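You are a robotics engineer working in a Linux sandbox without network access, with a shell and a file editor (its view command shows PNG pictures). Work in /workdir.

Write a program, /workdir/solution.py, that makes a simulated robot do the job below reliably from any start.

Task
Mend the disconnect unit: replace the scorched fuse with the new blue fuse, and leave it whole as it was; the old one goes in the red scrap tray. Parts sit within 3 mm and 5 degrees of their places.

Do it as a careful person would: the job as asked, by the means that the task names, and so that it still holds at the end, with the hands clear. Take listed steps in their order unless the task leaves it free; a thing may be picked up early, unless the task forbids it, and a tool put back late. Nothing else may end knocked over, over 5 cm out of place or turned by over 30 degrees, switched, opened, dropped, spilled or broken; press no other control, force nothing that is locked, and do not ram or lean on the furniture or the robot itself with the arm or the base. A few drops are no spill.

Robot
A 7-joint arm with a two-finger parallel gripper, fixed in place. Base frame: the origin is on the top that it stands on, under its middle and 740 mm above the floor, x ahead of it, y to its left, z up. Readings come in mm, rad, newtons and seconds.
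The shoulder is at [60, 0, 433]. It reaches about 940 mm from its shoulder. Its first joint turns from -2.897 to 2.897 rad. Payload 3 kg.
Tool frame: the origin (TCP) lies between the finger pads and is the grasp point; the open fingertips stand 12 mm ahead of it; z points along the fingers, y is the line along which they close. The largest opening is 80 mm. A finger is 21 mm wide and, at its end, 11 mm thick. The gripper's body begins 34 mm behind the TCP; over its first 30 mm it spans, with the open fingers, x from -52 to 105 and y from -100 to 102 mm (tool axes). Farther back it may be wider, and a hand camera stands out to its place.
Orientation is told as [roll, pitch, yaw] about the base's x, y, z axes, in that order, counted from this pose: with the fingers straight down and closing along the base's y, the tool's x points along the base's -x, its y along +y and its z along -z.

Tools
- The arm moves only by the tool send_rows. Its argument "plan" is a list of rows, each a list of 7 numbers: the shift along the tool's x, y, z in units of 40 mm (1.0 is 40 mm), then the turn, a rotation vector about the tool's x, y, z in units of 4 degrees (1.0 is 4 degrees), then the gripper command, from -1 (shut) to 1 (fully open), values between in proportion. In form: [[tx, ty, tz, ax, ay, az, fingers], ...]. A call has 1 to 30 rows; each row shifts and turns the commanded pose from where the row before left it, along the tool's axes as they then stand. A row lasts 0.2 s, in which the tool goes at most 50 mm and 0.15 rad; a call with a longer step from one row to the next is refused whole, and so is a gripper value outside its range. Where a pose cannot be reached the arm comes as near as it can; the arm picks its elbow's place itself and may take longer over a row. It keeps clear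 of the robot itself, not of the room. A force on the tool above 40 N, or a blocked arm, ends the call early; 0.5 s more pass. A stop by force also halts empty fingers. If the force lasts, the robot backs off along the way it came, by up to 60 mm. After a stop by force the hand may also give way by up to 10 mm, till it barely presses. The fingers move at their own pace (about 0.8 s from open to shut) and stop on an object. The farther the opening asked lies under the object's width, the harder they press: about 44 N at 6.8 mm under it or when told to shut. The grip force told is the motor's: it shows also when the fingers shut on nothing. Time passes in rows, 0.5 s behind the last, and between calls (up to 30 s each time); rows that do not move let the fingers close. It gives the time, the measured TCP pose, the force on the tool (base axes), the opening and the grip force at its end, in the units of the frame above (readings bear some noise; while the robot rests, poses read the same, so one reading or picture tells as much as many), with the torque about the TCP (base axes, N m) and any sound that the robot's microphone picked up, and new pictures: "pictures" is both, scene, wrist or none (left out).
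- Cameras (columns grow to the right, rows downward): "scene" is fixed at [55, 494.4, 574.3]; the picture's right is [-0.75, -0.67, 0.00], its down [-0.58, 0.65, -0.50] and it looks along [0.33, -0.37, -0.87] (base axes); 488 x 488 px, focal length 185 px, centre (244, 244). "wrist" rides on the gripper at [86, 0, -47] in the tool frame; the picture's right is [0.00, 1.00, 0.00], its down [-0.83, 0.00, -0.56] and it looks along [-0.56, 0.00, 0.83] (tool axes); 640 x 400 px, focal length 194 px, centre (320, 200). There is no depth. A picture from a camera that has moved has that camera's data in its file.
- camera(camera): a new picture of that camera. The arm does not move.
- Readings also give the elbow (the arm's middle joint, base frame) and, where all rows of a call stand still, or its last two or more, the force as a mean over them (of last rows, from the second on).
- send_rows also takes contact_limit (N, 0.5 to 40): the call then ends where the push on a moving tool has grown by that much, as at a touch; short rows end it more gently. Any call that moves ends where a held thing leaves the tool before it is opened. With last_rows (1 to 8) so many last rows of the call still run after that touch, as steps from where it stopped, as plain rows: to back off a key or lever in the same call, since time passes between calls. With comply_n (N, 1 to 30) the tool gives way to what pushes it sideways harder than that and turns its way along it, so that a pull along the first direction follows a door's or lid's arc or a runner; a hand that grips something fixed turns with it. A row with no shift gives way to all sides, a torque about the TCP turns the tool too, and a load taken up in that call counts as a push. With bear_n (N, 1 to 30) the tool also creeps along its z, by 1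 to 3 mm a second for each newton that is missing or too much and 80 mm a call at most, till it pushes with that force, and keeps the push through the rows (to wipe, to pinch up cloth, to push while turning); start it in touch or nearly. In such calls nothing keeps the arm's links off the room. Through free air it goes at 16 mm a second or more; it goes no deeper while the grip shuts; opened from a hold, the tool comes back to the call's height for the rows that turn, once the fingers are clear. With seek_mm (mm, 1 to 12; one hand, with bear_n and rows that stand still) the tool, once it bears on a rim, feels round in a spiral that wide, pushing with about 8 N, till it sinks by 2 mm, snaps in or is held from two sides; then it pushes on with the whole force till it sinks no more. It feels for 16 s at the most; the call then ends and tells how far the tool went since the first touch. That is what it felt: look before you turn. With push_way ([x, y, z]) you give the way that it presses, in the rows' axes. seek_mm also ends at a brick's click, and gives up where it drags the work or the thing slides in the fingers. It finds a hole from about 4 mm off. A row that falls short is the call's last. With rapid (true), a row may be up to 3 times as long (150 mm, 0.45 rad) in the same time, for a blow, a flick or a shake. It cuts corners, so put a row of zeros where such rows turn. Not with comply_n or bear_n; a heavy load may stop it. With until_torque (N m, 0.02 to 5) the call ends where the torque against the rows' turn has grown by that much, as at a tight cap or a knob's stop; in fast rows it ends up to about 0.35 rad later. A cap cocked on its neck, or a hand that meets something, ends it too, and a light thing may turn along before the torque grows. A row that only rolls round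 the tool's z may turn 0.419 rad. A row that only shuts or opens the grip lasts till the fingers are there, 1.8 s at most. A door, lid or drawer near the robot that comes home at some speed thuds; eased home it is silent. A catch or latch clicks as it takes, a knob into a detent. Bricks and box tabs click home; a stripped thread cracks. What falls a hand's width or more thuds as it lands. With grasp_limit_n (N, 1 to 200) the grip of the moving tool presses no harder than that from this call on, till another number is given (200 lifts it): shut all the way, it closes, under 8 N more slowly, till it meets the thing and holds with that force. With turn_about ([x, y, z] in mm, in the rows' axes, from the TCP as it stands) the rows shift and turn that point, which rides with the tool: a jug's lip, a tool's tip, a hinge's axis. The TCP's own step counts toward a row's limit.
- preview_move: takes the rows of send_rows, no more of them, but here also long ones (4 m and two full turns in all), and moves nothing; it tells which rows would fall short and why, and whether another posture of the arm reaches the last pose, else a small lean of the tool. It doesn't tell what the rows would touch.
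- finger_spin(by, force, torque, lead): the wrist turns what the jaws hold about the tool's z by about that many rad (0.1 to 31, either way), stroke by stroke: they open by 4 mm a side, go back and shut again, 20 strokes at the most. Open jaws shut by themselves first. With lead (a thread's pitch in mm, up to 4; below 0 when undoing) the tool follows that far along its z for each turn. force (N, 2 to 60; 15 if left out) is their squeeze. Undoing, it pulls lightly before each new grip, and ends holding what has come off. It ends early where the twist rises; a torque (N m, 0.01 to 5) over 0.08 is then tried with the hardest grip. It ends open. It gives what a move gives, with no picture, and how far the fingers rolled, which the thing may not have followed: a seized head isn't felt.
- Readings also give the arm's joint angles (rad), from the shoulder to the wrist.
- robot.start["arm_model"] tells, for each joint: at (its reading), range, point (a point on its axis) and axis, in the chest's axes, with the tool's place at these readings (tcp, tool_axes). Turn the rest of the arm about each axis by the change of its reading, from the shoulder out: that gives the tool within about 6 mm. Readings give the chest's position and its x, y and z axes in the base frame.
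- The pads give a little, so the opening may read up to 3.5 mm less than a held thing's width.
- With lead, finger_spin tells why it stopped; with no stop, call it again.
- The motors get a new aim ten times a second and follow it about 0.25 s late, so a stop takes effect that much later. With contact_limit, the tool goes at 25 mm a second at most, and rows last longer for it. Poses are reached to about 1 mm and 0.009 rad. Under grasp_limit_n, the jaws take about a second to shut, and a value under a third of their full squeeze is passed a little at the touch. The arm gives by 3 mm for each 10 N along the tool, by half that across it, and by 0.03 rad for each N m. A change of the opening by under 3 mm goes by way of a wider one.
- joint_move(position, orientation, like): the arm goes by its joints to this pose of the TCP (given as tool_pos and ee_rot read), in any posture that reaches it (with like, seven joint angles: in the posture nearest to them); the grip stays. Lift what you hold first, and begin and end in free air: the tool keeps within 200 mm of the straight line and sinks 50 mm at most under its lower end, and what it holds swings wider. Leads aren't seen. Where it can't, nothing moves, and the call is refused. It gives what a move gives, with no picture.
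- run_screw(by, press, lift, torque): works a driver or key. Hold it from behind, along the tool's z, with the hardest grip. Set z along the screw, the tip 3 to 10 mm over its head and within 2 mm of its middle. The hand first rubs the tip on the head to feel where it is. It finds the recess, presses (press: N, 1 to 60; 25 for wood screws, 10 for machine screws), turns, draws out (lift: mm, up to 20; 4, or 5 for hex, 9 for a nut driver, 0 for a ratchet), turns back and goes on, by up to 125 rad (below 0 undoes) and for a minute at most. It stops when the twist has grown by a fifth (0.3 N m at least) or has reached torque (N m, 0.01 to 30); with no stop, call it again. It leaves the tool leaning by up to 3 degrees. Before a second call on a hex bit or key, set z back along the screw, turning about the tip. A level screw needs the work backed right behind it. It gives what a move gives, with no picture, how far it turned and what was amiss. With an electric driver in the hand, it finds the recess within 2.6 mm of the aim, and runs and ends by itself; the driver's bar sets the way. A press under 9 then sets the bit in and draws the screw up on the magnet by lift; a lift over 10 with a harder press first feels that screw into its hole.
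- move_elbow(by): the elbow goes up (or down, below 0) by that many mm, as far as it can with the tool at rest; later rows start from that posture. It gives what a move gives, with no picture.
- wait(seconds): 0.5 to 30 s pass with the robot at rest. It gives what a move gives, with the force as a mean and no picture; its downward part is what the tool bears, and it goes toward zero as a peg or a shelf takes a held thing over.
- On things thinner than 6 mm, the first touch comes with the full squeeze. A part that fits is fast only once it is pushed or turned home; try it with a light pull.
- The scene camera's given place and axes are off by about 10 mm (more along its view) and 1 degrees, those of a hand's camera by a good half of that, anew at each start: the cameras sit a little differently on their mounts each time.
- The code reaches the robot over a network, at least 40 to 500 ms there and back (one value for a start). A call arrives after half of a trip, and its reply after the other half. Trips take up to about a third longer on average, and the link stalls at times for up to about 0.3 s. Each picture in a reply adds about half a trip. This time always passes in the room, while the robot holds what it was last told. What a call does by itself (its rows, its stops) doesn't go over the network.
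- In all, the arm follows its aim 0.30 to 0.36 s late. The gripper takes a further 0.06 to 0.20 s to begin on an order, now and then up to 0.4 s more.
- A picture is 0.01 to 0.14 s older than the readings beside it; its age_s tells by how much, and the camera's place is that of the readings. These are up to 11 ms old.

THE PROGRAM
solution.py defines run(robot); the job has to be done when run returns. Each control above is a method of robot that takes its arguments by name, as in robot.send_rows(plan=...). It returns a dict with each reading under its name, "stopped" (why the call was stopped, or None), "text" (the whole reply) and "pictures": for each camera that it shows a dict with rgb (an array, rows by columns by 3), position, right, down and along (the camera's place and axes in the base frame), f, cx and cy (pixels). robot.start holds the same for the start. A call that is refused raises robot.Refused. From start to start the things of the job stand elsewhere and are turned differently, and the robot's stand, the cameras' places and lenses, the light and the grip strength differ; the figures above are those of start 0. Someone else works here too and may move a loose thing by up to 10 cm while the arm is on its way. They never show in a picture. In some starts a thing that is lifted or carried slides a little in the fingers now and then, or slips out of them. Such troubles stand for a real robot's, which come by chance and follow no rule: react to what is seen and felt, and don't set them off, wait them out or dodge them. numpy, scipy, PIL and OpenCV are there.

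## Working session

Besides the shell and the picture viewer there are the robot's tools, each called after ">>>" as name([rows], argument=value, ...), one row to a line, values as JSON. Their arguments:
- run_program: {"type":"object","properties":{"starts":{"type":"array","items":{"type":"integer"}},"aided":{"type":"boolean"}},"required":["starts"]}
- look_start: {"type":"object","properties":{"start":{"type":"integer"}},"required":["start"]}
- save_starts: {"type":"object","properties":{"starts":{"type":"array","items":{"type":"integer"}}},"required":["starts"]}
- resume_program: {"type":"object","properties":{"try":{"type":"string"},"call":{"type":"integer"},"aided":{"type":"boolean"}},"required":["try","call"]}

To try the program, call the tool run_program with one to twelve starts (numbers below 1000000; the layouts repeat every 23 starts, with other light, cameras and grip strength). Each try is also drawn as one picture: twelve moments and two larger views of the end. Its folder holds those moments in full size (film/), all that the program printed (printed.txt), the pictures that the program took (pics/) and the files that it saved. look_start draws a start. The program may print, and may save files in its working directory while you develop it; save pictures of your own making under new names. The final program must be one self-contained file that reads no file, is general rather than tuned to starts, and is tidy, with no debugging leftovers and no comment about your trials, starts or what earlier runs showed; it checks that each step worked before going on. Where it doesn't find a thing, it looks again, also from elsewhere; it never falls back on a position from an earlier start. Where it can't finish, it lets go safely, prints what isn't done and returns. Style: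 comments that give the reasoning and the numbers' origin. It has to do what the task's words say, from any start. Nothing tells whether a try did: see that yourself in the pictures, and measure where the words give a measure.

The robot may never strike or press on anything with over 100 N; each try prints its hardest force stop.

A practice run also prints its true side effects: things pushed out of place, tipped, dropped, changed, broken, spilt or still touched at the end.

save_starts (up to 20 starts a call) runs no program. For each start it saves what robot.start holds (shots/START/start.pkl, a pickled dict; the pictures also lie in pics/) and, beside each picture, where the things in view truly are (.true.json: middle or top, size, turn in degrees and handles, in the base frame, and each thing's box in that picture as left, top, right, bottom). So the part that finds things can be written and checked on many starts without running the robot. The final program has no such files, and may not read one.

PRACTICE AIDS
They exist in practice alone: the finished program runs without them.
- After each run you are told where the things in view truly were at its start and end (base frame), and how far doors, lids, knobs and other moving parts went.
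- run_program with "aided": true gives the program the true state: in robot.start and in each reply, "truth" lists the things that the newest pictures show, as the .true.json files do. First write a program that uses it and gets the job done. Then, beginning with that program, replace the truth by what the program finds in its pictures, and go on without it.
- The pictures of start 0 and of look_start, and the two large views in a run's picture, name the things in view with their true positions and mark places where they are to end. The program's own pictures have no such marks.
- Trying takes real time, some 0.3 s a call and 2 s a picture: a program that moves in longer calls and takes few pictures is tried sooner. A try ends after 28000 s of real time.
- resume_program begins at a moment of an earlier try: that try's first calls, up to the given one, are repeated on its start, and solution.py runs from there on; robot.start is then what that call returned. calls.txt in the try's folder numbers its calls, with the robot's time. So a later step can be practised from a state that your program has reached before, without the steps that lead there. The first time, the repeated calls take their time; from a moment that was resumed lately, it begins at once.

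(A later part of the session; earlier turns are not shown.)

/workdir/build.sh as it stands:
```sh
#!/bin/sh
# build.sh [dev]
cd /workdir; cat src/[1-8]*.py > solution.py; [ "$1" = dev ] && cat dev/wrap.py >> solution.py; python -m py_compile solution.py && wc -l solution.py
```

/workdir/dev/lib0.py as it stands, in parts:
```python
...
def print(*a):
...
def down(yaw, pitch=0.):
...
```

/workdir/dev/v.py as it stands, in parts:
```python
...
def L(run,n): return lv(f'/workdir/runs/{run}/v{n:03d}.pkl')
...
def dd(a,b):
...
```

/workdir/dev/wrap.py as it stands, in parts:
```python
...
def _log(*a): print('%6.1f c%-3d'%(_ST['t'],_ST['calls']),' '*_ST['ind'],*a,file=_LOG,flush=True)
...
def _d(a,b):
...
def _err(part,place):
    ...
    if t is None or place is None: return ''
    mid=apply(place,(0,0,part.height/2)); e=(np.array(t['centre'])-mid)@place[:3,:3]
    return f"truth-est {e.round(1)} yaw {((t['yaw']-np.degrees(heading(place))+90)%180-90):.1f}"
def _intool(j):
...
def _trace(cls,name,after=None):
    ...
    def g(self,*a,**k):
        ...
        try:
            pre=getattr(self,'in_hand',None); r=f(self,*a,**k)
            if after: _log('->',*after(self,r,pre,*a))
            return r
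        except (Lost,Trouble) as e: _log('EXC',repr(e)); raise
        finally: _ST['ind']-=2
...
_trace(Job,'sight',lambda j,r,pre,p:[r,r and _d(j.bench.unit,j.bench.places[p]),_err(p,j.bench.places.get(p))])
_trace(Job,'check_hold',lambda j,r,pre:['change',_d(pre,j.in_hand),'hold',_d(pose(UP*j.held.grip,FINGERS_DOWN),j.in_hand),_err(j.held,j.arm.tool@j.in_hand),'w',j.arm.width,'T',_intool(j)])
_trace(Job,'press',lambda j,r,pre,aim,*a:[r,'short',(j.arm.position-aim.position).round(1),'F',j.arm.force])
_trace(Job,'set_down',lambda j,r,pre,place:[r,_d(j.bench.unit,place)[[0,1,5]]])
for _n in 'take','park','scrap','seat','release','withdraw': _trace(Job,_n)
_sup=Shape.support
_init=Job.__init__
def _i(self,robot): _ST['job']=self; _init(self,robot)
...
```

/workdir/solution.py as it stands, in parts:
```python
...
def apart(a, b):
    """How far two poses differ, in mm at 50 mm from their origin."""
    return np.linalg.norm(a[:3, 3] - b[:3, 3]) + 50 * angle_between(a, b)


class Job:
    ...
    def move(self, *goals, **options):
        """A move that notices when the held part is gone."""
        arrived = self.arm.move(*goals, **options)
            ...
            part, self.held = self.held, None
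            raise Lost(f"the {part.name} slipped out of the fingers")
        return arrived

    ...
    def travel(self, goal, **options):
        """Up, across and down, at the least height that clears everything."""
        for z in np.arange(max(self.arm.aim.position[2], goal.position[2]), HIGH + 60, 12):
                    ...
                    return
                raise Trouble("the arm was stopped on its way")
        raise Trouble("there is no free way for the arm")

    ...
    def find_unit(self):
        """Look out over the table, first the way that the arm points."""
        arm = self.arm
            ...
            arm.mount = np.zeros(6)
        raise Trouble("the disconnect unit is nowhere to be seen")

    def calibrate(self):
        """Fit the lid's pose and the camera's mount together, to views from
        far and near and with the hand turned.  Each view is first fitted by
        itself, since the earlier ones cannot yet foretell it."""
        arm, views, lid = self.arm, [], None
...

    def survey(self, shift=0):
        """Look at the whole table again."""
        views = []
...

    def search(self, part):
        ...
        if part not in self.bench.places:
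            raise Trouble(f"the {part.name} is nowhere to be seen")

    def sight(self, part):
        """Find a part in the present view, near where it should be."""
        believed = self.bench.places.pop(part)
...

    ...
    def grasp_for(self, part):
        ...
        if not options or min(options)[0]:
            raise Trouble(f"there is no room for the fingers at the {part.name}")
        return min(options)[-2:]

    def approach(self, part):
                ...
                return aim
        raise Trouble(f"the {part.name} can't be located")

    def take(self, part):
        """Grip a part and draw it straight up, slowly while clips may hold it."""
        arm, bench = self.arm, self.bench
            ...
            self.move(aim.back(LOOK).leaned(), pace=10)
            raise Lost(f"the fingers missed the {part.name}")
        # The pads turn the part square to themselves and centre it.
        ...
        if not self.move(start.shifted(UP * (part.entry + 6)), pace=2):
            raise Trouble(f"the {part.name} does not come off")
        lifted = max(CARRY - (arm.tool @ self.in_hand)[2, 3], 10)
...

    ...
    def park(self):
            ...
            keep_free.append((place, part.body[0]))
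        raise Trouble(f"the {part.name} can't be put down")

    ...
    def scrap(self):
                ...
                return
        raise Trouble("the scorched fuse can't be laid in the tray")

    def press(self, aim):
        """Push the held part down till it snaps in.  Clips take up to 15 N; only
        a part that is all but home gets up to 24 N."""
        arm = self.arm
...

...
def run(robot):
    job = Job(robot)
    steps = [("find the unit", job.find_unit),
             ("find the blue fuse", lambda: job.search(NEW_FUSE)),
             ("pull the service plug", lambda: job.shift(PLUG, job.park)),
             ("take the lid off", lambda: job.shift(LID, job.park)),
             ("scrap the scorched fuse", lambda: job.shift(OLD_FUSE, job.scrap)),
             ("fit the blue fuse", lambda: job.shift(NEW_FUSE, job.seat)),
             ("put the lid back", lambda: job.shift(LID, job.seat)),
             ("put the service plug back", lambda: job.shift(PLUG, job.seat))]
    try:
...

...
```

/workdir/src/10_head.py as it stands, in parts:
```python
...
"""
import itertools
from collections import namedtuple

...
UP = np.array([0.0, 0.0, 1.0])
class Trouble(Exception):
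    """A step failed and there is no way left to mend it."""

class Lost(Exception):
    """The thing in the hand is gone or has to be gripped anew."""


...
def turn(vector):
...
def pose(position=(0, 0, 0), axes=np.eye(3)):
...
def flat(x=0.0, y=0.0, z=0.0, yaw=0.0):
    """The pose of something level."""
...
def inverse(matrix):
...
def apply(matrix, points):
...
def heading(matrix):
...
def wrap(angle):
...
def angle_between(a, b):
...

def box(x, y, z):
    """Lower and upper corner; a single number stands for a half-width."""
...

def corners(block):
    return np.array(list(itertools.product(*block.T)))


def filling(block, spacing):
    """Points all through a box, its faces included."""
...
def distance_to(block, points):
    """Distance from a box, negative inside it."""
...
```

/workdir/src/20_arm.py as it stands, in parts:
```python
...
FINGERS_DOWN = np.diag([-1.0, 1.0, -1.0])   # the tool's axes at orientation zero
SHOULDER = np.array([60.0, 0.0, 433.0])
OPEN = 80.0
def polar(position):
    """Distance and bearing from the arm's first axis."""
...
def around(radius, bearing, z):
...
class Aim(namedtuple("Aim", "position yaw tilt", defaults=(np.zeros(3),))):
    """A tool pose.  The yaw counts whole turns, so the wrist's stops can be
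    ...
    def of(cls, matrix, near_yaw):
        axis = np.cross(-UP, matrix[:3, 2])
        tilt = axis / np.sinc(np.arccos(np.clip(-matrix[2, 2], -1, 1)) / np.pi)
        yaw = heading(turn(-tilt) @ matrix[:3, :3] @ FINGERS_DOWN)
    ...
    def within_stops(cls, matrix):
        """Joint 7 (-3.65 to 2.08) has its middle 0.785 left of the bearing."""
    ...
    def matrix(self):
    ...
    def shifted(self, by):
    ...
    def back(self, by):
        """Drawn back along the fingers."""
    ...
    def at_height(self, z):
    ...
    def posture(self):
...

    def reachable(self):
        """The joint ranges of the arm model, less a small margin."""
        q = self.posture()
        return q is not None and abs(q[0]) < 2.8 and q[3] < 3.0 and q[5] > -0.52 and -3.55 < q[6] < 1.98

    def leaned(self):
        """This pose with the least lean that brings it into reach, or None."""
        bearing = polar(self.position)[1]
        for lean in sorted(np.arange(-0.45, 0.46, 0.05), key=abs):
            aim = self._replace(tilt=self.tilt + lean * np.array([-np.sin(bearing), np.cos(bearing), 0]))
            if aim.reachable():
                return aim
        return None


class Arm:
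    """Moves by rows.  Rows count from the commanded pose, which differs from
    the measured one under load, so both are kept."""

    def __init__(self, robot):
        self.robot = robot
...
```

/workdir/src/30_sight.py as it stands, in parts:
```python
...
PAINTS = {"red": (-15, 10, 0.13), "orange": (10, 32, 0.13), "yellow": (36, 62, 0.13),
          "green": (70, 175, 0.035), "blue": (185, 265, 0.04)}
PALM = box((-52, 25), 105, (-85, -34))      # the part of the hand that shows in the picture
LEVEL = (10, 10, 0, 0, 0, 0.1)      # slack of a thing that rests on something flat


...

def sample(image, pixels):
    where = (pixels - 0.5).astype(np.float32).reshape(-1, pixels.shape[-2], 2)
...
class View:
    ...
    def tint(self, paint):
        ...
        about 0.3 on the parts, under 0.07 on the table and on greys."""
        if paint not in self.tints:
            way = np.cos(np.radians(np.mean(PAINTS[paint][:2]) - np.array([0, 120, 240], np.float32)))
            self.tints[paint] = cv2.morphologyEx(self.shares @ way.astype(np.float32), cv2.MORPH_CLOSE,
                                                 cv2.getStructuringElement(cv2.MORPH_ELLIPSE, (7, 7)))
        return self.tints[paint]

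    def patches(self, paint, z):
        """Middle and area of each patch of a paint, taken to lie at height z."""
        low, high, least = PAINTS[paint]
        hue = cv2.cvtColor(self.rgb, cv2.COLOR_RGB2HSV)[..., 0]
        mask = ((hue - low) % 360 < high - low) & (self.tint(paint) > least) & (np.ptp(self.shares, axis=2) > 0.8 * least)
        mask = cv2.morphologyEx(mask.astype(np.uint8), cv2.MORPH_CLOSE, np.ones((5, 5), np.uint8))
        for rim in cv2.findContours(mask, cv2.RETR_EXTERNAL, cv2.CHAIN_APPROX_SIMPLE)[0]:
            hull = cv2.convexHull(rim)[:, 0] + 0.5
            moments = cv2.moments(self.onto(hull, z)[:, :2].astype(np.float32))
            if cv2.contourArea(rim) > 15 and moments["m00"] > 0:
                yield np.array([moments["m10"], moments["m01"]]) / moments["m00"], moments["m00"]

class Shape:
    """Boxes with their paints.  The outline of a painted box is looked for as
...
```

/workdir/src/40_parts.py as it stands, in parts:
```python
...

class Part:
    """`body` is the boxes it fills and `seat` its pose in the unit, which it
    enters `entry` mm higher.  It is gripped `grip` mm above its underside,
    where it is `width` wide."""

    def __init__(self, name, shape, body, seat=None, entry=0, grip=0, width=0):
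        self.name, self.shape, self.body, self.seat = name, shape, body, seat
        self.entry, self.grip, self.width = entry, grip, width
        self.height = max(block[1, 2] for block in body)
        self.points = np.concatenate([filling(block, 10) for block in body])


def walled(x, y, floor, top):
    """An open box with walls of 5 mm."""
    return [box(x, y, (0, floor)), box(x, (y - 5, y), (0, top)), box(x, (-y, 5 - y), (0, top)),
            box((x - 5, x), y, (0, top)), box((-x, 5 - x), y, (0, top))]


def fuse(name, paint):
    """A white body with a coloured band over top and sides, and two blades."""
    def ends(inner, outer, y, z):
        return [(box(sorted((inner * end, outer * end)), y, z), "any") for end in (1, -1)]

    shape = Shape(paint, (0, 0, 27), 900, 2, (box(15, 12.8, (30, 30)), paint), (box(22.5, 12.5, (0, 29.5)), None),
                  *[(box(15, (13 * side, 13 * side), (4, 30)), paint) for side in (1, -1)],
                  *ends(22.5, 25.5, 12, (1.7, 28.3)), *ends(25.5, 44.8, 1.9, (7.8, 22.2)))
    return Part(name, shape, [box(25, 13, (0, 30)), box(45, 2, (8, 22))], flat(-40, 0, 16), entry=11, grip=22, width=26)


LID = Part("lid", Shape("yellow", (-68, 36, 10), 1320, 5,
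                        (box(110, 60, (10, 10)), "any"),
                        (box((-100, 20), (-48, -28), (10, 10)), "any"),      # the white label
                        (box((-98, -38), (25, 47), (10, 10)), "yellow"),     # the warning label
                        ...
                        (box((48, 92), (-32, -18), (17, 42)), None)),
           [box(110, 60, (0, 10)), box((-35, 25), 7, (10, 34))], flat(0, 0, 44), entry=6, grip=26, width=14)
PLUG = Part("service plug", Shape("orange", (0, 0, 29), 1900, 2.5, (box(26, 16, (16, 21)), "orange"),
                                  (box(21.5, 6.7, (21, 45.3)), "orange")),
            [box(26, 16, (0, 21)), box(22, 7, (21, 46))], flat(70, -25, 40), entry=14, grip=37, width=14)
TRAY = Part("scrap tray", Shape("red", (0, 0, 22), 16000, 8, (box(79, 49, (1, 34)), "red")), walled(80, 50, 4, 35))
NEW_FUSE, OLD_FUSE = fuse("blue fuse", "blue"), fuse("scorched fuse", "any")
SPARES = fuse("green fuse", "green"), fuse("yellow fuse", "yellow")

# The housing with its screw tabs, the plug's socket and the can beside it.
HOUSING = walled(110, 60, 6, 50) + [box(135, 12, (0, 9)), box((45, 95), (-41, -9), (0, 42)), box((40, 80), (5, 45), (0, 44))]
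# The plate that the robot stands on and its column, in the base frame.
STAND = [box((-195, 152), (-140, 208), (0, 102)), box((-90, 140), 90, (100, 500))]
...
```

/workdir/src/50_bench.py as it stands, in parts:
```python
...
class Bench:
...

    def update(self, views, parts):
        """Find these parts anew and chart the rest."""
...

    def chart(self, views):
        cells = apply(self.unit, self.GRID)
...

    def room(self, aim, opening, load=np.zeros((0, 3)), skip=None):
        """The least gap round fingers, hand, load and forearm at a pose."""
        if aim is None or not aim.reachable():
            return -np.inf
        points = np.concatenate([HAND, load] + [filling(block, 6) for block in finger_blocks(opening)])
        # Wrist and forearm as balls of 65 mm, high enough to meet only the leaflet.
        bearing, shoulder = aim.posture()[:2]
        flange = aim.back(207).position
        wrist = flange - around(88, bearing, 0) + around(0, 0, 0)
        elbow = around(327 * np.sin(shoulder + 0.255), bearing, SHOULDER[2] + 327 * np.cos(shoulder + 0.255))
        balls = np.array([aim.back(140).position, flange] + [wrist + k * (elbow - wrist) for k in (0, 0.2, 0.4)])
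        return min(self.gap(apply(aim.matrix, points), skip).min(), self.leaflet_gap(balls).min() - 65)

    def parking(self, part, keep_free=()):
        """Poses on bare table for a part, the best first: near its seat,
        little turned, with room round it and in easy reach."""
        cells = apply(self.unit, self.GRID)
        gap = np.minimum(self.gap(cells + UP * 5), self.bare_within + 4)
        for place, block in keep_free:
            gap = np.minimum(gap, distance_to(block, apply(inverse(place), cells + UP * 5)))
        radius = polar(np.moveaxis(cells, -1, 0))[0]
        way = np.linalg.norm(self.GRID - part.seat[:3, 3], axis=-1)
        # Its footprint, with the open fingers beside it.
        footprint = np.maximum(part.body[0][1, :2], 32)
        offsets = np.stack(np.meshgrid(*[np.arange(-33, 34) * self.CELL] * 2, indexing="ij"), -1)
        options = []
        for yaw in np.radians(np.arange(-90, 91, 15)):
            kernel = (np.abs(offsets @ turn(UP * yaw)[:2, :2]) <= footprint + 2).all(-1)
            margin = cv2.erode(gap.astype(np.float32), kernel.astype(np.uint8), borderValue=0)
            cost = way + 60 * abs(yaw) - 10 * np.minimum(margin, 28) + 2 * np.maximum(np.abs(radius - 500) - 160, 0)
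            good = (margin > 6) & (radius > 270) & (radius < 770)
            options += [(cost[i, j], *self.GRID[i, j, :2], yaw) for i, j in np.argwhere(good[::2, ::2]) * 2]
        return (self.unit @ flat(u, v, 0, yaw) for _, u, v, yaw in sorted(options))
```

View /workdir/my/a.png

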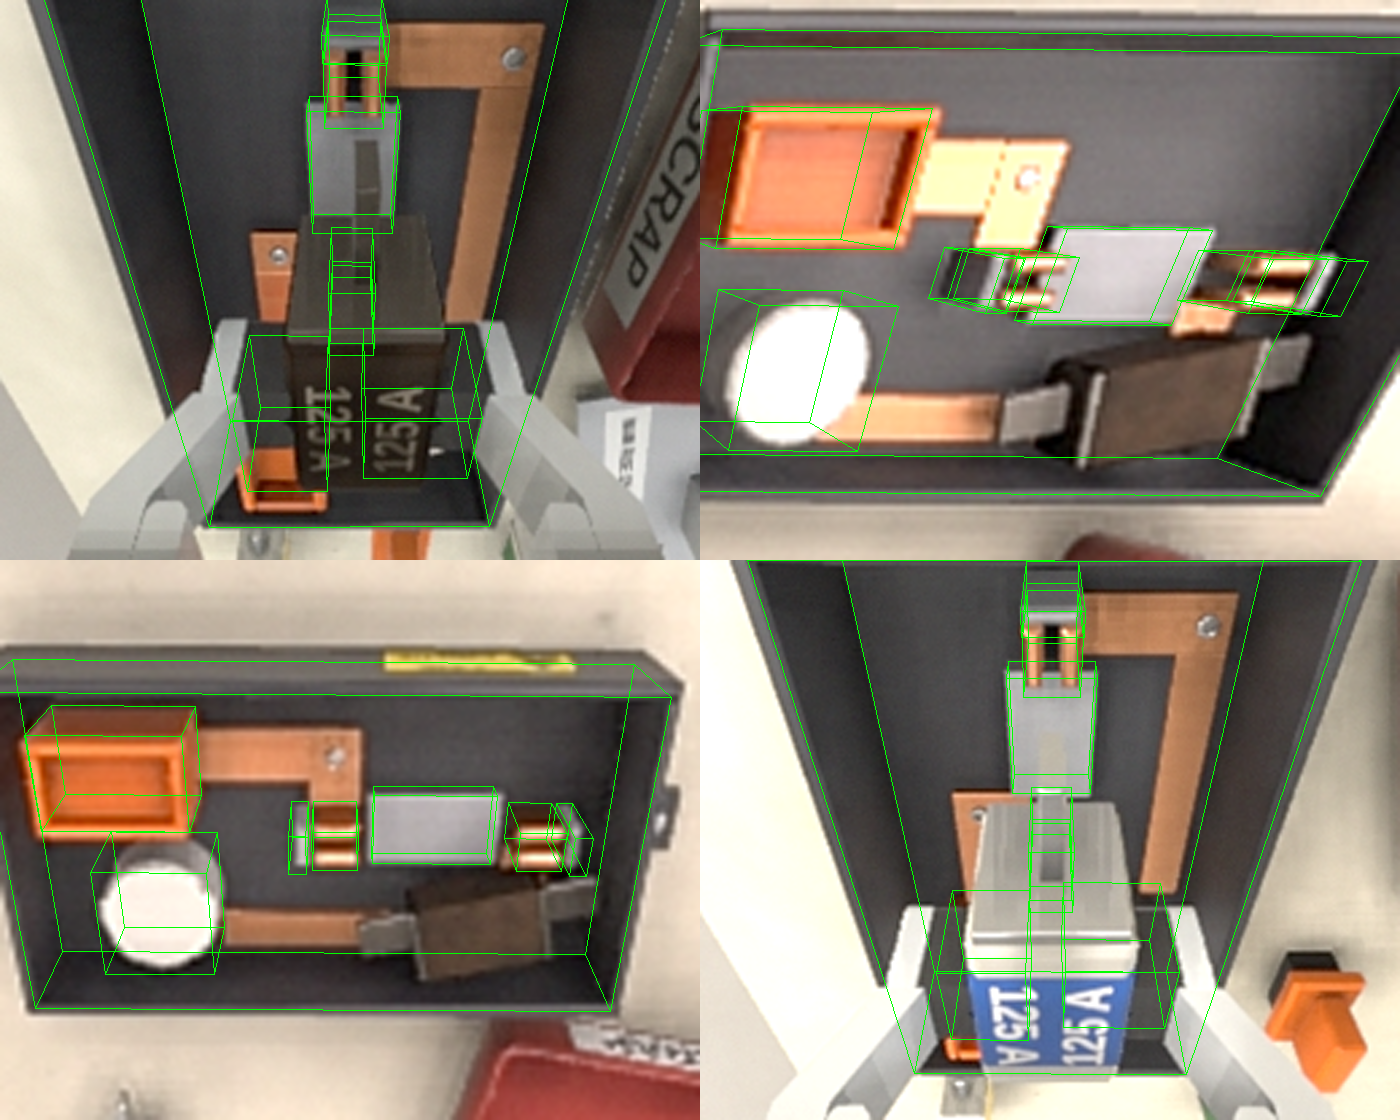

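```bash
cd /workdir && cp -r src /tmp/src_v1 && python - <<'E'
s=open('src/10_head.py').read()
s=s.replace("import itertools\n","import heapq\nimport itertools\n")
s=s.replace('''def corners(block):
    return np.array(list(itertools.product(*block.T)))


''','')
s=s.replace('''def box(x, y, z):''','''def lean_of(matrix):
    """How far the z axis is from pointing up."""
    return np.arccos(np.clip(matrix[2, 2], -1, 1))


def squared(matrix, axis, direction, pivot):
    """Turned about one of its points till one of its axes is parallel to a direction."""
    normal = np.cross(matrix[:3, axis], direction) * np.sign(matrix[:3, axis] @ direction)
    spin = normal / np.sinc(np.arcsin(min(np.linalg.norm(normal), 1)) / np.pi)
    return pose(apply(matrix, pivot), turn(spin) @ matrix[:3, :3]) @ pose(-pivot)


def box(x, y, z):''')
s=s.replace('''class Lost(Exception):
    """The thing in the hand is gone or has to be gripped anew."""''','''class Mishap(Exception):
    """A part is not where or as it should be; it has to be found and gripped anew."""''')
open('src/10_head.py','w').write(s)

s=open('src/20_arm.py').read()
old=s[s.index('    def reachable(self):'):s.index('class Arm:')]
new='''    def reachable(self):
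        """The joint ranges of the arm model, less a small margin.  A slight
        lean out of the arm's plane is taken up by joint 5."""
        q = self.posture()
        return (q is not None and abs(q[0]) < 2.8 and q[3] < 3.0 and q[5] > -0.52 and -3.55 < q[6] < 1.98
                and abs(self.tilt @ [np.cos(q[0]), np.sin(q[0]), 0]) < 0.5)

    def eased(self):
        """A pose in free air, leaned and then shifted as far as the reach demands."""
        radius, bearing = polar(self.position)
        outward = np.array([np.cos(bearing), np.sin(bearing), 0]) * (1 if radius < 450 else -1)
        for k in range(25):
            aim = Aim(self.position + 10 * max(k - 6, 0) * outward, self.yaw,
                      self.tilt + 0.05 * min(k, 6) * np.cross(UP, outward))
            if aim.reachable():
                return aim
        return self


'''
s=s.replace(old,new)
s=s.replace('''        tilt = axis / np.sinc(np.arccos(np.clip(-matrix[2, 2], -1, 1)) / np.pi)''','''        tilt = axis / np.sinc(min(lean_of(-matrix), 3.1) / np.pi)''')
open('src/20_arm.py','w').write(s)

s=open('src/40_parts.py').read()
old=s[s.index('class Part:'):s.index('def walled')]
new='''class Part:
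    """`body` is the boxes it fills; the first is gripped to mount it.  `seat`
    is its pose in the unit, which it enters `entry` mm higher."""

    def __init__(self, name, shape, body, seat=None, entry=0):
        self.name, self.shape, self.body, self.seat, self.entry = name, shape, body, seat, entry
        self.points = np.concatenate([filling(block, 10) for block in body])
        self.middle = UP * self.points[:, 2].max() / 2
        # Its usual pose in the tool frame: the fingertips 20 mm under its top.
        self.usual_hold = pose(2 * self.middle - UP * 8, FINGERS_DOWN)

    def underside(self, place):
        return apply(place, self.points)[:, 2].min()

    def at_rest(self, place):
        """As it comes to lie on the table: on the side that is lowest."""
        place = squared(place, np.abs(place[2, :3]).argmax(), UP, self.middle)
        return flat(z=-self.underside(place)) @ place


'''
s=s.replace(old,new)
old=s[s.index('def fuse('):s.index('LID = Part')]
new='''def fuse(name, paint):
    """A body between two end plates with blades.  New ones are white with a
    coloured band over top and sides; the scorched one is sooty all over."""
    body, plates = box(22.5, 13, (0, 30)), box(25.5, 12, (2, 28))
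    ends = [box(sorted((inner * end, outer * end)), y, z)
            for inner, outer, y, z in ((25.5, 45, 2, (8, 22)), (22.5, 25.5, 12, (2, 28))) for end in (1, -1)]
    band = [(box(15, 12.8, (30, 30)), paint), *[(box(15, (y, y), (2, 30)), paint) for y in (13, -13)],
            (box(22.5, 12.5, (0, 29.5)), None)]
    painted, area = ([(body, paint)], 1500) if paint == "soot" else (band, 900)
    shape = Shape(paint, (0, 0, 22), area, 2, *painted, *[(block, "any") for block in ends])
    return Part(name, shape, [body, plates] + ends[:2], flat(-40, 0, 16), entry=11)


'''
s=s.replace(old,new)
s=s.replace("[box(110, 60, (0, 10)), box((-35, 25), 7, (10, 34))], flat(0, 0, 44), entry=6, grip=26, width=14)","[box((-35, 25), 7, (10, 34)), box(110, 60, (0, 10))], flat(0, 0, 44), entry=6)")
old=s[s.index('PLUG = Part'):s.index('TRAY = Part')]
new='''PLUG = Part("service plug", Shape("orange", (0, 0, 29), 1900, 2.5,
                                  (box(26, 16, (16, 21)), "orange"),         # the flange
                                  (box(21.5, 6.7, (21, 45.3)), "orange"),    # the handle
                                  (box(20, 11, (0, 16)), None)),             # the black foot
            [box(22, 7, (21, 46)), box(26, 16, (16, 21)), box(20, 11, (0, 16))], flat(70, -25, 40), entry=14)
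'''
s=s.replace(old,new)
s=s.replace('fuse("scorched fuse", "any")','fuse("scorched fuse", "soot")')
old=s[s.index('# The housing with'):s.index('# The plate that')]
new='''HOUSING = walled(110, 60, 11, 50) + [
    box(135, 12, (0, 9)),                                           # screw tabs
    box((-62, -18), 13, (0, 16)),                                   # the fuse's bed
    box((-91, -68), 7, (0, 37)), box((-12, 11), 7, (0, 37)),        # its clips
    box((45, 95), (-41, -9), (0, 42)), box((42, 78), (7, 43), (0, 44))]     # the plug's socket and a can
'''
s=s.replace(old,new)
s=s.replace('''An open box with walls of 5 mm."""
    return [box(x, y, (0, floor)), box(x, (y - 5, y), (0, top)), box(x, (-y, 5 - y), (0, top)),
            box((x - 5, x), y, (0, top)), box((-x, 5 - x), y, (0, top))]''','''An open box with walls of 4 mm."""
    return [box(x, y, (0, floor)), box(x, (y - 4, y), (0, top)), box(x, (-y, 4 - y), (0, top)),
            box((x - 4, x), y, (0, top)), box((-x, 4 - x), y, (0, top))]''')
open('src/40_parts.py','w').write(s)

s=open('src/30_sight.py').read()
s=s.replace('''"green": (70, 175, 0.035), "blue": (185, 265, 0.04)}''','''"green": (70, 175, 0.035), "blue": (185, 265, 0.04), "soot": (10, 50, 0.12)}''')
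s=s.replace('''        if paint not in self.tints:
            way = np.cos(np.radians(np.mean(PAINTS[paint][:2]) - np.array([0, 120, 240], np.float32)))
            self.tints[paint] = cv2.morphologyEx(self.shares @ way.astype(np.float32), cv2.MORPH_CLOSE,
                                                 cv2.getStructuringElement(cv2.MORPH_ELLIPSE, (7, 7)))
        return self.tints[paint]
''','''        if paint not in self.tints:
            way = np.cos(np.radians(np.mean(PAINTS[paint][:2]) - np.array([0, 120, 240])))
            tint = self.soot() if paint == "soot" else self.shares @ way
            self.tints[paint] = cv2.morphologyEx(tint.astype(np.float32), cv2.MORPH_CLOSE,
                                                 cv2.getStructuringElement(cv2.MORPH_ELLIPSE, (7, 7)))
        return self.tints[paint]

    def soot(self):
        """Soot is darker than the table, browner than the housing and duller than
        copper and tray: the log of its red over its blue lies at 0.35 to 0.65."""
        red, green, blue = np.log(np.moveaxis(cv2.GaussianBlur(self.rgb, (0, 0), 0.8) + 3, -1, 0))
        bright = np.log(np.percentile(self.rgb[..., 0], 85))
        soot = np.min([(red - blue - 0.2) / 0.15, (0.85 - red + blue) / 0.15, (green - blue - 0.05) / 0.1,
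                       (bright - red - 0.5) / 0.3], axis=0)
        return 0.3 * cv2.morphologyEx(np.clip(soot, 0, 1), cv2.MORPH_OPEN, np.ones((3, 3), np.uint8))
''')
old=s[s.index('    def patches(self, paint, z):'):s.index('class Shape:')]
new='''    def mask(self, paint):
        low, high, least = PAINTS[paint]
        mask = self.tint(paint) > least
        if paint != "soot":
            hue = cv2.cvtColor(self.rgb, cv2.COLOR_RGB2HSV)[..., 0]
            mask &= ((hue - low) % 360 < high - low) & (np.ptp(self.shares, axis=2) > 0.8 * least)
        return cv2.morphologyEx(mask.astype(np.uint8), cv2.MORPH_CLOSE, np.ones((5, 5), np.uint8))

    def patches(self, paint, z):
        """Middle and area of each patch of a paint, taken to lie at height z."""
        for rim in cv2.findContours(self.mask(paint), cv2.RETR_EXTERNAL, cv2.CHAIN_APPROX_SIMPLE)[0]:
            hull = cv2.convexHull(rim)[:, 0] + 0.5
            moments = cv2.moments(self.onto(hull, z)[:, :2].astype(np.float32))
            if cv2.contourArea(rim) > 15 and moments["m00"] > 0:
                yield np.array([moments["m10"], moments["m01"]]) / moments["m00"], moments["m00"]


'''
s=s.replace(old,new)
s+='''
    def spots(self, views):
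        """Points at which the rays through fitting patches of two views meet."""
        rays = [(view.camera()[:3, 3], np.r_[middle, 30] - view.camera()[:3, 3]) for view in views
                for middle, area in view.patches(self.paint, 30) if 0.25 < area / self.area < 4]
        spots = []
        for (a, way_a), (b, way_b) in itertools.combinations(rays, 2):
            if np.linalg.norm(a - b) > 30:
                along_a, along_b = np.linalg.lstsq(np.c_[way_a, -way_b], b - a, rcond=None)[0]
                spots.append((a + along_a * way_a, b + along_b * way_b))
        spots = [(a + b) / 2 for a, b in sorted(spots, key=lambda ends: np.linalg.norm(ends[0] - ends[1]))
                 if np.linalg.norm(a - b) < 15 and -10 < a[2] < 120]
        return [spot for k, spot in enumerate(spots) if all(np.linalg.norm(spot - other) > 12 for other in spots[:k])]

    def find_fallen(self, views, where, attitudes):
        """Like `find`, for a thing that may lie in any way and on anything."""
        best = None, 0
        for spot in list(filter(where, self.spots(views)))[:3]:
            guesses = [pose(spot, axes) @ pose(-self.anchor) for axes in attitudes]
            for guess in sorted(guesses, key=lambda g: -self.support(views, g, 5))[:12]:
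                place = self.fit(views, guess, ANY_WAY, (8, 5, 3, 2, 1.5))
                best = max(best, (place, self.support(views, place)), key=lambda found: found[1])
        return best
'''
s=s.replace("LEVEL = (10, 10, 0, 0, 0, 0.1)      # slack of a thing that rests on something flat\n","LEVEL = (10, 10, 0, 0, 0, 0.1)      # slack of a thing that stands on something flat,\nANY_WAY = (10, 10, 10, 0.2, 0.2, 0.2)   # and of one that has fallen\n")
open('src/30_sight.py','w').write(s)

s=open('src/50_bench.py').read()
old=s[s.index('    def update(self, views, parts):'):s.index('    def chart(self, views):')]
new='''    def covers(self, point):
        """Whether a point lies on the part of the table that the job can use."""
        return -220 < apply(inverse(self.unit), point)[1] < 420 and polar(point)[0] < 900

    def update(self, views, parts):
        """Find these parts anew, upright on the table."""
        def beside_unit(point):
            u, v, _ = apply(inverse(self.unit), point)
            return self.covers(point) and (abs(u) > 112 or abs(v) > 66)

        for part in parts:
            self.places.pop(part, None)
            place, support = part.shape.find(views, 0, beside_unit)
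            if support > (0.3 if part is TRAY else 0.5):
                self.places[part] = place

'''
s=s.replace(old,new)
old=s[s.index('    def room(self, aim'):]
new='''    def room(self, aim, opening, load=np.zeros((0, 3)), skip=None):
        """The least gap round fingers, hand, load and forearm at a pose."""
        if not aim.reachable():
            return -np.inf
        hand = apply(aim.matrix, np.concatenate([HAND, finger_points(opening)]))
        # Wrist and forearm as balls of 65 mm, high enough to meet only the leaflet.
        bearing, shoulder = aim.posture()[:2]
        flange = aim.back(207).position
        wrist = flange - around(88, bearing, 0) + around(0, 0, 0)
        elbow = around(327 * np.sin(shoulder + 0.255), bearing, SHOULDER[2] + 327 * np.cos(shoulder + 0.255))
        balls = np.array([aim.back(140).position, flange] + [wrist + k * (elbow - wrist) for k in (0, 0.2, 0.4)])
        return min(self.gap(np.concatenate([hand, apply(aim.matrix, load)]), skip).min(),
                   self.leaflet_gap(balls).min() - 65, hand[:, 2].min() + 1)

    def parking(self, part, keep_free, preferred_yaw):
        """Poses on bare table for a part, the best first: near its seat,
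        little turned, with room round it and in easy reach."""
        cells = apply(self.unit, self.GRID)
        gap = np.minimum(self.gap(cells + UP * 5), self.bare_within + 4)
        for place, block in keep_free:
            gap = np.minimum(gap, distance_to(block, apply(inverse(place), cells + UP * 5)))
        radius = polar(np.moveaxis(cells, -1, 0))[0]
        way = np.linalg.norm(self.GRID - part.seat[:3, 3], axis=-1)
        # Its footprint, with the open fingers beside it.
        footprint = np.maximum(part.points.max(0)[:2], 32)
        offsets = np.stack(np.meshgrid(*[np.arange(-33, 34) * self.CELL] * 2, indexing="ij"), -1)
        options = []
        for swing in np.radians(np.arange(-90, 91, 15)):
            yaw = preferred_yaw + swing
            kernel = (np.abs(offsets @ turn(UP * yaw)[:2, :2]) <= footprint + 2).all(-1)
            margin = cv2.erode(gap.astype(np.float32), kernel.astype(np.uint8), borderValue=0)
            cost = way + 60 * abs(swing) - 10 * np.minimum(margin, 28) + 2 * np.maximum(np.abs(radius - 500) - 160, 0)
            good = (margin > 6) & (radius > 270) & (radius < 770)
            options += [(cost[i, j], *self.GRID[i, j, :2], yaw) for i, j in np.argwhere(good[::3, ::3]) * 3]
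        return [self.unit @ flat(u, v, 0, yaw) for _, u, v, yaw in sorted(options)[:6000:2]]
'''
s=s.replace(old,new)
open('src/50_bench.py','w').write(s)
s=open('src/30_sight.py').read()
s=s.replace('''def sample(image''','''def finger_points(opening):
    return np.concatenate([filling(block, 6) for block in finger_blocks(opening)])


def sample(image''')
open('src/30_sight.py','w').write(s)
E
cat > src/55_plans.py <<'E'

# --------------------------------------------------------------------- plans

LOOK = 90.0     # from this far above its grip a whole part is in the picture
Grasp = namedtuple("Grasp", "cost tool block axis spare roll")
# Ways to give in where room is short, the cheapest first: gripping off the middle,
# less deep than 20 mm, with less than 18 mm of spare opening, or with the hand rolled.
CONCESSIONS = sorted((abs(along) / 2 + (20 - bite) + (18 - spare) / 2 + 60 * abs(roll), along, bite, spare, roll)
                     for along, bite, spare, roll in itertools.product((0, -5, 5, -11, 11), (20, 14, 9), (18, 10, 5), (0, -0.2, 0.2))
                     if spare > 5 or not roll)


def skew(in_hand):
    """How far the hand has to lean to hold a part upright, and whether it can.
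    It is narrow only on the side away from the camera."""
    angle = lean_of(-in_hand)
    return angle, angle < 0.6 or in_hand[0, 2] > 0 and abs(in_hand[1, 2]) < 0.4


def grasps(bench, part, place):
    """The ways to grip any box of a part across a level axis, the best first."""
    def conceding(cost, tool, block, axis):
        length, _, height = (block[1] - block[0]) @ np.abs(place[:3, :3].T @ tool[:3, :3])
        for extra, along, bite, spare, roll in CONCESSIONS:
            if abs(along) < length / 2:     # the fingertips stand 12 mm ahead of the tool's origin
                yield Grasp(cost + extra, tool @ pose((along, 0, bite - 12 - height / 2)), block, axis, spare, roll)

    ways = []
    for block, axis, side, lean in itertools.product(part.body, range(3), (1, -1), (0, -0.2, 0.2, -0.45, 0.45)):
        across, width = side * place[:3, axis], np.ptp(block[:, axis])
        if abs(across[2]) > 0.5 or width > OPEN - 18:
            continue
        x = np.cross(UP, across) / np.linalg.norm(across[:2])
        tool = pose(apply(place, block.mean(0)), np.c_[x, across, np.cross(x, across)] @ turn((0, lean, 0)))
        cost = 10 * abs(lean) + abs(Aim.within_stops(tool).yaw - heading(bench.unit))
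        cost += 20 * (block is not part.body[0] or axis != 1) + 10 * (width < 10)
        if part is not OLD_FUSE:        # the others have to end upright, lid and plug also the same way round
            angle, possible = skew(inverse(tool) @ place)
            cost += 30 * angle + 50 * (not possible) + 20 * (axis == 1 and side < 0 and part is not NEW_FUSE)
        ways.append(conceding(cost, tool, block, axis))
    return heapq.merge(*ways, key=lambda grasp: grasp.cost)


def aim_of(grasp):
    return Aim.within_stops(grasp.tool @ pose(axes=turn((grasp.roll, 0, 0))))


def width_of(grasp):
    return np.ptp(grasp.block[:, grasp.axis])


def has_room(bench, part, place, grasp):
    """Whether the hand gets to a grasp and shuts there, touching nothing else."""
    aim, opening = aim_of(grasp), width_of(grasp) + grasp.spare
    fingers = apply(inverse(place) @ grasp.tool, np.r_[finger_points(opening), finger_points(width_of(grasp) + 3)])
    return (aim.reachable() and all(distance_to(block, fingers).min() > 1 for block in part.body)
            and all(bench.room(step, opening, skip=part) > grasp.spare / 5
                    for step in (aim, aim.back(35).eased(), aim.back(LOOK).eased())))


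def lowered(part, in_hand, aim, spot):
    """The aim shifted till the held part stands on a spot."""
    place = aim.matrix @ in_hand
    return aim.shifted(spot - np.r_[apply(place, part.middle)[:2], part.underside(place)])


def plan_parking(bench, part, in_hand, opening, keep_free):
    """Where to put a part down on the table, and how it will lie there.  A
    fallen part is turned up as far as the hand can lean; the rest it tips by itself."""
    upright = Aim.of(inverse(in_hand), 0)
    places = bench.parking(part, keep_free, -upright.yaw)
    needed, possible = skew(in_hand)
    leans = [needed] if needed < 0.3 else [a for a in (0.9, 0.8, 0.7, 0.5) if possible and a < needed + 0.1] + [0]
    for lean, place in itertools.product(leans, places):
        aim = Aim.within_stops(place @ inverse(in_hand))
        aim = lowered(part, in_hand, aim._replace(tilt=aim.tilt * min(1, lean / max(needed, 1e-6))), place[:3, 3])
        if not (bench.room(aim, opening) > 4 and bench.room(aim.back(LOOK).eased(), opening) > 10):
            continue
        lying = part.at_rest(aim.matrix @ in_hand)
        if any(has_room(bench, part, lying, grasp) for grasp in itertools.islice(grasps(bench, part, lying), 1)):
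            return aim, lying
    raise Trouble(f"there is no room on the table for the {part.name}")


def plan_scrapping(bench, in_hand, opening):
    """Where to let the fuse go in the tray.  Best is the middle of its floor,
    but the leaflet or the robot's stand may be in the hand's way."""
    tilts = [np.zeros(3)] + [turn(UP * way) @ (lean, 0, 0) for lean in (0.15, 0.3) for way in np.arange(0, 6.2, np.pi / 4)]
    options = itertools.product((0, np.pi), (0, -12, 12, -24, 24), (0, -10, 10), (0, 10, 20), tilts)
    lengthwise = heading(bench.places[TRAY]) - heading(FINGERS_DOWN @ in_hand[:3, :3])

    def aim_at(half_turn, along, across, height, tilt):
        spot = apply(bench.places[TRAY], (along, across, 4 + height))
        return lowered(OLD_FUSE, in_hand, Aim.within_stops(Aim(spot, lengthwise + half_turn, tilt).matrix), spot)

    def cost(option):
        half_turn, along, across, height, tilt = option
        swing = abs(wrap(lengthwise + half_turn - heading(bench.unit)))
        return swing + abs(along) / 4 + abs(across) / 3 + height + 25 * np.linalg.norm(tilt)

    for option in sorted(options, key=cost):
        aim = aim_at(*option)
        if bench.room(aim, opening) > 4 and bench.room(aim.back(LOOK).eased(), opening) > 10:
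            return aim
    raise Trouble("there is no room for the hand at the scrap tray")
E
cat > src/60_job.py <<'E'

# ----------------------------------------------------------------------- job

HIGH = 400.0        # tool height above everything on the table
CARRY = 70.0        # height of a carried part's underside, 20 mm over the housing
# Tool positions and turns in the unit's frame from which the table is seen.
SURVEY = ((0, -40, 320, 1.57), (200, 60, 320, 1.57), (40, 60, 320, 0))
CLOSE = ((0, 30, 140, 1.57), (0, 0, 170, 0))
# Where a fallen part lies, seen from the tool, in the three views that locate it.
ROUND = ((0, 0), (80, 65), (80, -65))
SLID = (0, 0.3, 8, 0, 0, 0)     # slack of a part that slides down between flat pads
TUMBLED = [Rotation.from_euler("xyz", angles, degrees=True).as_matrix()
           for angles in itertools.product(range(0, 360, 30), (0, -30, 30, -90, 90), range(0, 180, 15))]
ASKEW = [turn(UP * yaw) for yaw in np.radians(range(0, 360, 5))]


def levelled(place, z):
    return flat(*place[:2, 3], z, heading(place))


def within(distance, spot):
    return lambda point: np.linalg.norm(point[:2] - spot[:2]) < distance


def apart(a, b):
    """How far two poses differ, in mm at 50 mm from their origin."""
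    return np.linalg.norm(a[:3, 3] - b[:3, 3]) + 50 * angle_between(a, b)


class Job:
    def __init__(self, robot):
        self.arm = Arm(robot)
        self.bench = None
        self.held = None        # the part in the fingers,
        self.in_hand = None     # its pose in the tool frame,
        self.grasp = None       # and how it was taken
        self.fallen = {}        # parts that may lie in any way, and where they were last
        self.nudges = itertools.cycle(((1.5, 0), (-1.5, 0), (0, 1.5), (0, -1.5), (3, 0), (-3, 0)))

    # ---- moving

    def move(self, *goals, **options):
        """A move that notices when the held part is gone."""
        arrived = self.arm.move(*goals, **options)
        if self.held and self.arm.width < 0.4 * width_of(self.grasp):
            part, self.held = self.held, None
            self.fallen[part] = self.arm.position
            raise Mishap(f"the {part.name} slipped out of the fingers")
        return arrived

    def room(self, aim):
        if self.held:       # a part may slide down by several mm on the way
            return self.bench.room(aim, self.arm.width, apply(flat(z=6) @ self.in_hand, self.held.points))
        return self.bench.room(aim, self.arm.opening)

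    def travel(self, goal, **options):
        """Up, across and down, at the least height that clears everything."""
        now = self.arm.aim
        for z in np.arange(max(now.position[2], goal.position[2]), HIGH + 60, 12):
            start, end = now.at_height(z).eased(), goal.at_height(z).eased()
            if all(self.room(aim) > 10 for aim in self.arm.way(start, end, 30)):
                stops = [b for a, b in ((now, start), (start, end), (end, goal)) if apart(a.matrix, b.matrix) > 0.1]
                if self.move(*stops, pace=25 if self.held else 40, **options):
                    return
                raise Mishap("the arm was stopped on its way")
        raise Trouble("there is no free way for the arm")

    def back_out(self):
        """Away along the fingers, slowly while they are beside something."""
        start = self.arm.aim
        self.move(start.back(35).eased(), pace=8)
        self.move(start.back(LOOK).eased(), pace=25, settle=2, look=True)

    def above(self, frame, u, v, z, yaw):
        return Aim.within_stops(frame @ flat(u, v, z, yaw) @ pose(axes=FINGERS_DOWN)).eased()

    # ---- looking

    def find_unit(self):
        """Look out over the table, first the way that the arm points."""
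        arm = self.arm
        ahead = polar(arm.position)[1]
        arm.fingers(OPEN)
        for swing in (0, -0.8, 0.8, -1.6, 1.6, -2.4):
            bearing = np.clip(ahead + swing, -1.8, 1.8)     # further round stands the camera's pole
            arm.move(arm.aim.at_height(HIGH), Aim(around(350, bearing, HIGH), bearing), settle=2, look=True)
            if self.calibrate():
                return
            arm.mount = np.zeros(6)
        raise Trouble("the disconnect unit is nowhere to be seen")

    def calibrate(self):
        """Fit the lid's pose and the camera's mount together, to views from
        far and near and with the hand turned.  Each view is first fitted by
        itself, since the earlier ones cannot yet foretell it."""
        arm, views, lid = self.arm, [], None
        z = LID.seat[2, 3]
        for stand in (None,) + SURVEY + CLOSE:
            if stand and not arm.move(self.above(levelled(lid, 0), *stand), settle=2, look=True):
                return False
            view = arm.view()
            where = within(120, lid[:3, 3]) if stand else lambda point: 200 < polar(point)[0] < 850
            found, support = LID.shape.find([view], z, where, (10, 10, 10, 0.02, 0.02, 0.1))
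            if support < 0.6:
                return False
            views.append(view)
            lid = LID.shape.fit(views, lid if stand else levelled(found, z), LEVEL, (2, 2, 1.5),
                                (6, 6, 8, 0.012, 0.012, 0.012), found)
        if LID.shape.support(views, lid) < 0.7:
            return False
        self.bench = Bench(levelled(lid, 0))
        self.bench.update(views[1:1 + len(SURVEY)], (TRAY, NEW_FUSE) + SPARES)
        self.bench.chart(views[1:1 + len(SURVEY)])
        return True

    def survey(self, shift=0):
        """Look at the whole table again."""
        bench, views = self.bench, []
        for u, v, z, yaw in reversed(SURVEY):
            self.travel(self.above(bench.unit, u + shift, v, z, yaw), settle=2, look=True)
            views.append(self.arm.view())
        bench.update(views, {TRAY, NEW_FUSE, LID, PLUG, *SPARES} - bench.seated - {self.held, *self.fallen})
        bench.chart(views)
        return views

    def search(self, part):
        """Make sure that a part's place is known.  A missing one is looked for
        where it fell, then wherever its paint shows, then from other stands."""
        bench = self.bench
        for shift in (0, -100, 100):
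            if part in bench.places:
                return
            views = self.survey(shift)
            spots = [self.fallen[part]] if part in self.fallen else []
            for spot in (spots + list(filter(bench.covers, part.shape.spots(views))))[:5]:
                if part not in bench.places and part is not TRAY and not self.held:
                    self.locate(part, spot)
            bench.chart(views)
        if part not in bench.places:
            raise Trouble(f"the {part.name} is nowhere to be seen")

    def locate(self, part, spot):
        """Find how a part lies near a spot, from three close views."""
        bench, views = self.bench, []
        for ahead, aside in ROUND:
            stands = (self.above(flat(*spot[:2], 0, heading(bench.unit) + yaw), ahead, aside, z, 0)
                      for z in np.arange(140, HIGH, 30) for yaw in (0, 1.57, -1.57, 3.14))
            self.travel(next((aim for aim in stands if self.room(aim) > 15), self.arm.aim), settle=2, look=True)
            views.append(self.arm.view())
        place, support = part.shape.find_fallen(views, within(110, spot), ASKEW if part is LID else TUMBLED)
        if support > 0.5:
            rest = part.at_rest(place)
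            bench.places[part] = part.shape.fit(views, rest) if lean_of(rest) < 0.01 and apart(rest, place) < 7 else place
            self.fallen.pop(part, None)

    def sight(self, part):
        """Find a part in the present view, near where it should be."""
        believed, view = self.bench.places.pop(part), self.arm.view()
        if lean_of(believed) < 0.01:
            place, support = part.shape.find([view], believed[2, 3], within(160, believed[:3, 3]))
        else:       # one view can only confirm how a fallen part lies
            place, support = believed, part.shape.support([view], believed, 3)
        if support < (0.3 if part is TRAY else 0.5):
            return False
        if part is not LID and place[:3, 0] @ believed[:3, 0] < 0:
            place = place @ flat(yaw=np.pi)     # all but the lid look the same from either end
        self.bench.places[part] = place
        return True

    def held_as_usual(self):
        """Upright, by the proper grip and deep enough for pressing it home."""
        off = inverse(self.held.usual_hold) @ self.in_hand
        return angle_between(off, np.eye(4)) < 0.06 and abs(off[0, 3]) < 18 and off[2, 3] > -13

    def check_hold(self):
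        """Measure how far the part has slid down.  False if it has moved in some other way."""
        if not self.held_as_usual():
            return False
        shape, view = self.held.shape, self.arm.view()
        places = [shape.fit([view], view.tool @ self.in_hand @ flat(z=-slid), SLID, (6, 3, 2)) for slid in (0, 4, 8, 12)]
        supports = [shape.support([view], place, 1.5) for place in places]
        self.dbg = supports
        if max(supports) > 0.5:
            self.in_hand[2, 3] = (inverse(view.tool) @ places[np.argmax(supports)])[2, 3]
        return max(supports) > 0.5 and self.held_as_usual()

    # ---- taking

    def grasp_for(self, part):
        place = self.bench.places[part]
        for grasp in grasps(self.bench, part, place):
            if has_room(self.bench, part, place, grasp):
                self.arm.opening = width_of(grasp) + grasp.spare
                return grasp
        raise Trouble(f"there is no room for the fingers at the {part.name}")

    def approach(self, part):
        """Hover just over the part with open fingers.  Someone may have moved a
        loose one, so it is sighted again until it stays where the grasp was planned."""
        bench = self.bench
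        loose = part not in bench.seated
        for _ in range(8):
            self.search(part)
            planned = bench.places[part]
            self.travel(aim_of(self.grasp_for(part)).back(LOOK).eased(), settle=2, look=loose)
            if loose and not (self.sight(part) and apart(planned, bench.places[part]) < 10):
                continue
            planned, grasp = bench.places[part], self.grasp_for(part)
            if apart(aim_of(grasp).back(LOOK).eased().matrix, self.arm.aim.matrix) > 20:
                continue
            # The fingertips stop about 8 mm over the part.
            if not self.move(aim_of(grasp).back(28).eased(), pace=15, settle=2, look=loose):
                raise Mishap(f"the hand met something over the {part.name}")
            if not loose or part.shape.support([self.arm.view()], planned, 5) > 0.5:
                return grasp
        raise Trouble(f"the {part.name} can't be located")

    def take(self, part):
        """Grip a part and draw it straight up, slowly while clips may hold it."""
        arm, bench = self.arm, self.bench
        grasp = self.grasp = self.approach(part)
        arrived = self.move(arm.trimmed(aim_of(grasp)), pace=3, contact_limit=8, settle=1)
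        if arrived:
            arm.fingers(0)
        place = bench.places.pop(part)
        # The pads give by up to 1 mm; 4 mm tell a fuse's side from its top.
        if not arrived or abs(arm.width + 0.5 - width_of(grasp)) > (5 if part is OLD_FUSE else 2.5) or arm.width < 2:
            self.fallen[part] = place[:3, 3]
            bench.seated.discard(part)
            arm.fingers(width_of(grasp) + grasp.spare)
            raise Mishap(f"the fingers missed the {part.name}")
        # The pads turn the part square to themselves and centre it.
        held = squared(inverse(arm.tool) @ place, grasp.axis, np.array([0, 1, 0]), grasp.block.mean(0))
        held[1, 3] -= apply(held, grasp.block.mean(0))[1]
        self.held, self.in_hand = part, held @ flat(yaw=np.pi * (part is not LID and held[1, 1] < -0.9))
        bench.seated.discard(part)
        # Clips let go at up to 20 N.
        if not self.move(arm.aim.shifted(UP * (part.entry + 6)), pace=2, contact_limit=32):
            self.fallen[part] = place[:3, 3]
            self.release()
            raise Mishap(f"the {part.name} does not come off")
        rise = max(CARRY - part.underside(arm.tool @ self.in_hand), 10)
        self.move(arm.aim.shifted(UP * rise).eased(), pace=12, settle=2, look=True)
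        self.check_hold()

    # ---- putting down

    def release(self):
        """Let go, and give the pose in which the part was left."""
        self.arm.relax()
        self.held = None
        place = self.arm.tool @ self.in_hand
        self.arm.fingers(self.release_opening())
        self.back_out()
        return place

    def release_opening(self):
        return width_of(self.grasp) + min(self.grasp.spare, 10 if self.held is OLD_FUSE else 18)

    def set_down(self, aim):
        """Lower the part to an aim and let go.  None, with the part lifted again,
        if it stands on something before; a slide in the fingers accounts for 12 mm."""
        self.move(aim.shifted(UP * 20), pace=12, contact_limit=6) and self.move(aim.shifted(-UP * 4), pace=2, contact_limit=3)
        if self.arm.position[2] < aim.position[2] + 12:
            return self.release()
        self.move(aim.shifted(UP * CARRY).eased(), pace=10)
        return None

    def park(self):
        """Put the held part on the table, leaving room for the lid and round the blue fuse."""
        part, bench, keep_free = self.held, self.bench, []
        if NEW_FUSE in bench.places:
            keep_free.append((bench.places[NEW_FUSE], box(45, 45, 50)))
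        if LID in bench.seated:
            keep_free.append((plan_parking(bench, LID, LID.usual_hold, 32, keep_free)[1], box(120, 70, 50)))
        for _ in range(3):
            aim, lying = plan_parking(bench, part, self.in_hand, self.release_opening(), keep_free)
            self.travel(aim.shifted(UP * CARRY).eased(), settle=2)
            left = self.set_down(aim)
            if left is None:
                keep_free.append((lying, box(30, 30, 50)))
                self.survey()
                continue
            bench.places[part] = part.at_rest(left)
            if lean_of(left) > 0.2 or not self.sight(part):
                self.fallen[part] = bench.places.pop(part, left)[:3, 3]
            return
        raise Trouble(f"the {part.name} can't be put down")

    def scrap(self):
        """Lay the held fuse in the tray, which someone may have moved."""
        bench = self.bench
        for _ in range(6):
            self.search(TRAY)
            planned = bench.places[TRAY]
            aim = plan_scrapping(bench, self.in_hand, self.release_opening())
            self.travel(aim.back(140).eased(), settle=2, look=True)
            if not (self.sight(TRAY) and apart(planned, bench.places[TRAY]) < 10):
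                continue
            self.travel(aim.shifted(UP * CARRY).eased())
            left = self.set_down(aim)
            if left is not None:
                floor = bench.places[TRAY][2, 3] + 4
                bench.places[OLD_FUSE] = flat(z=floor) @ OLD_FUSE.at_rest(left)
                if not self.sight(OLD_FUSE):
                    self.fallen[OLD_FUSE] = left[:3, 3]
                return
            del bench.places[TRAY]
        raise Trouble("the scorched fuse can't be laid in the tray")

    def press(self, aim):
        """Push the held part down till it snaps in.  Clips take up to 15 N; only
        a part that is all but home gets up to 24 N."""
        arm = self.arm
        unloaded = arm.force[2]
        self.move(arm.trimmed(aim).shifted(-UP * 2), pace=1.5, contact_limit=7)
        self.move(settle=3)
        for _ in range(20):
            short, push = arm.position[2] - aim.position[2], arm.force[2] - unloaded
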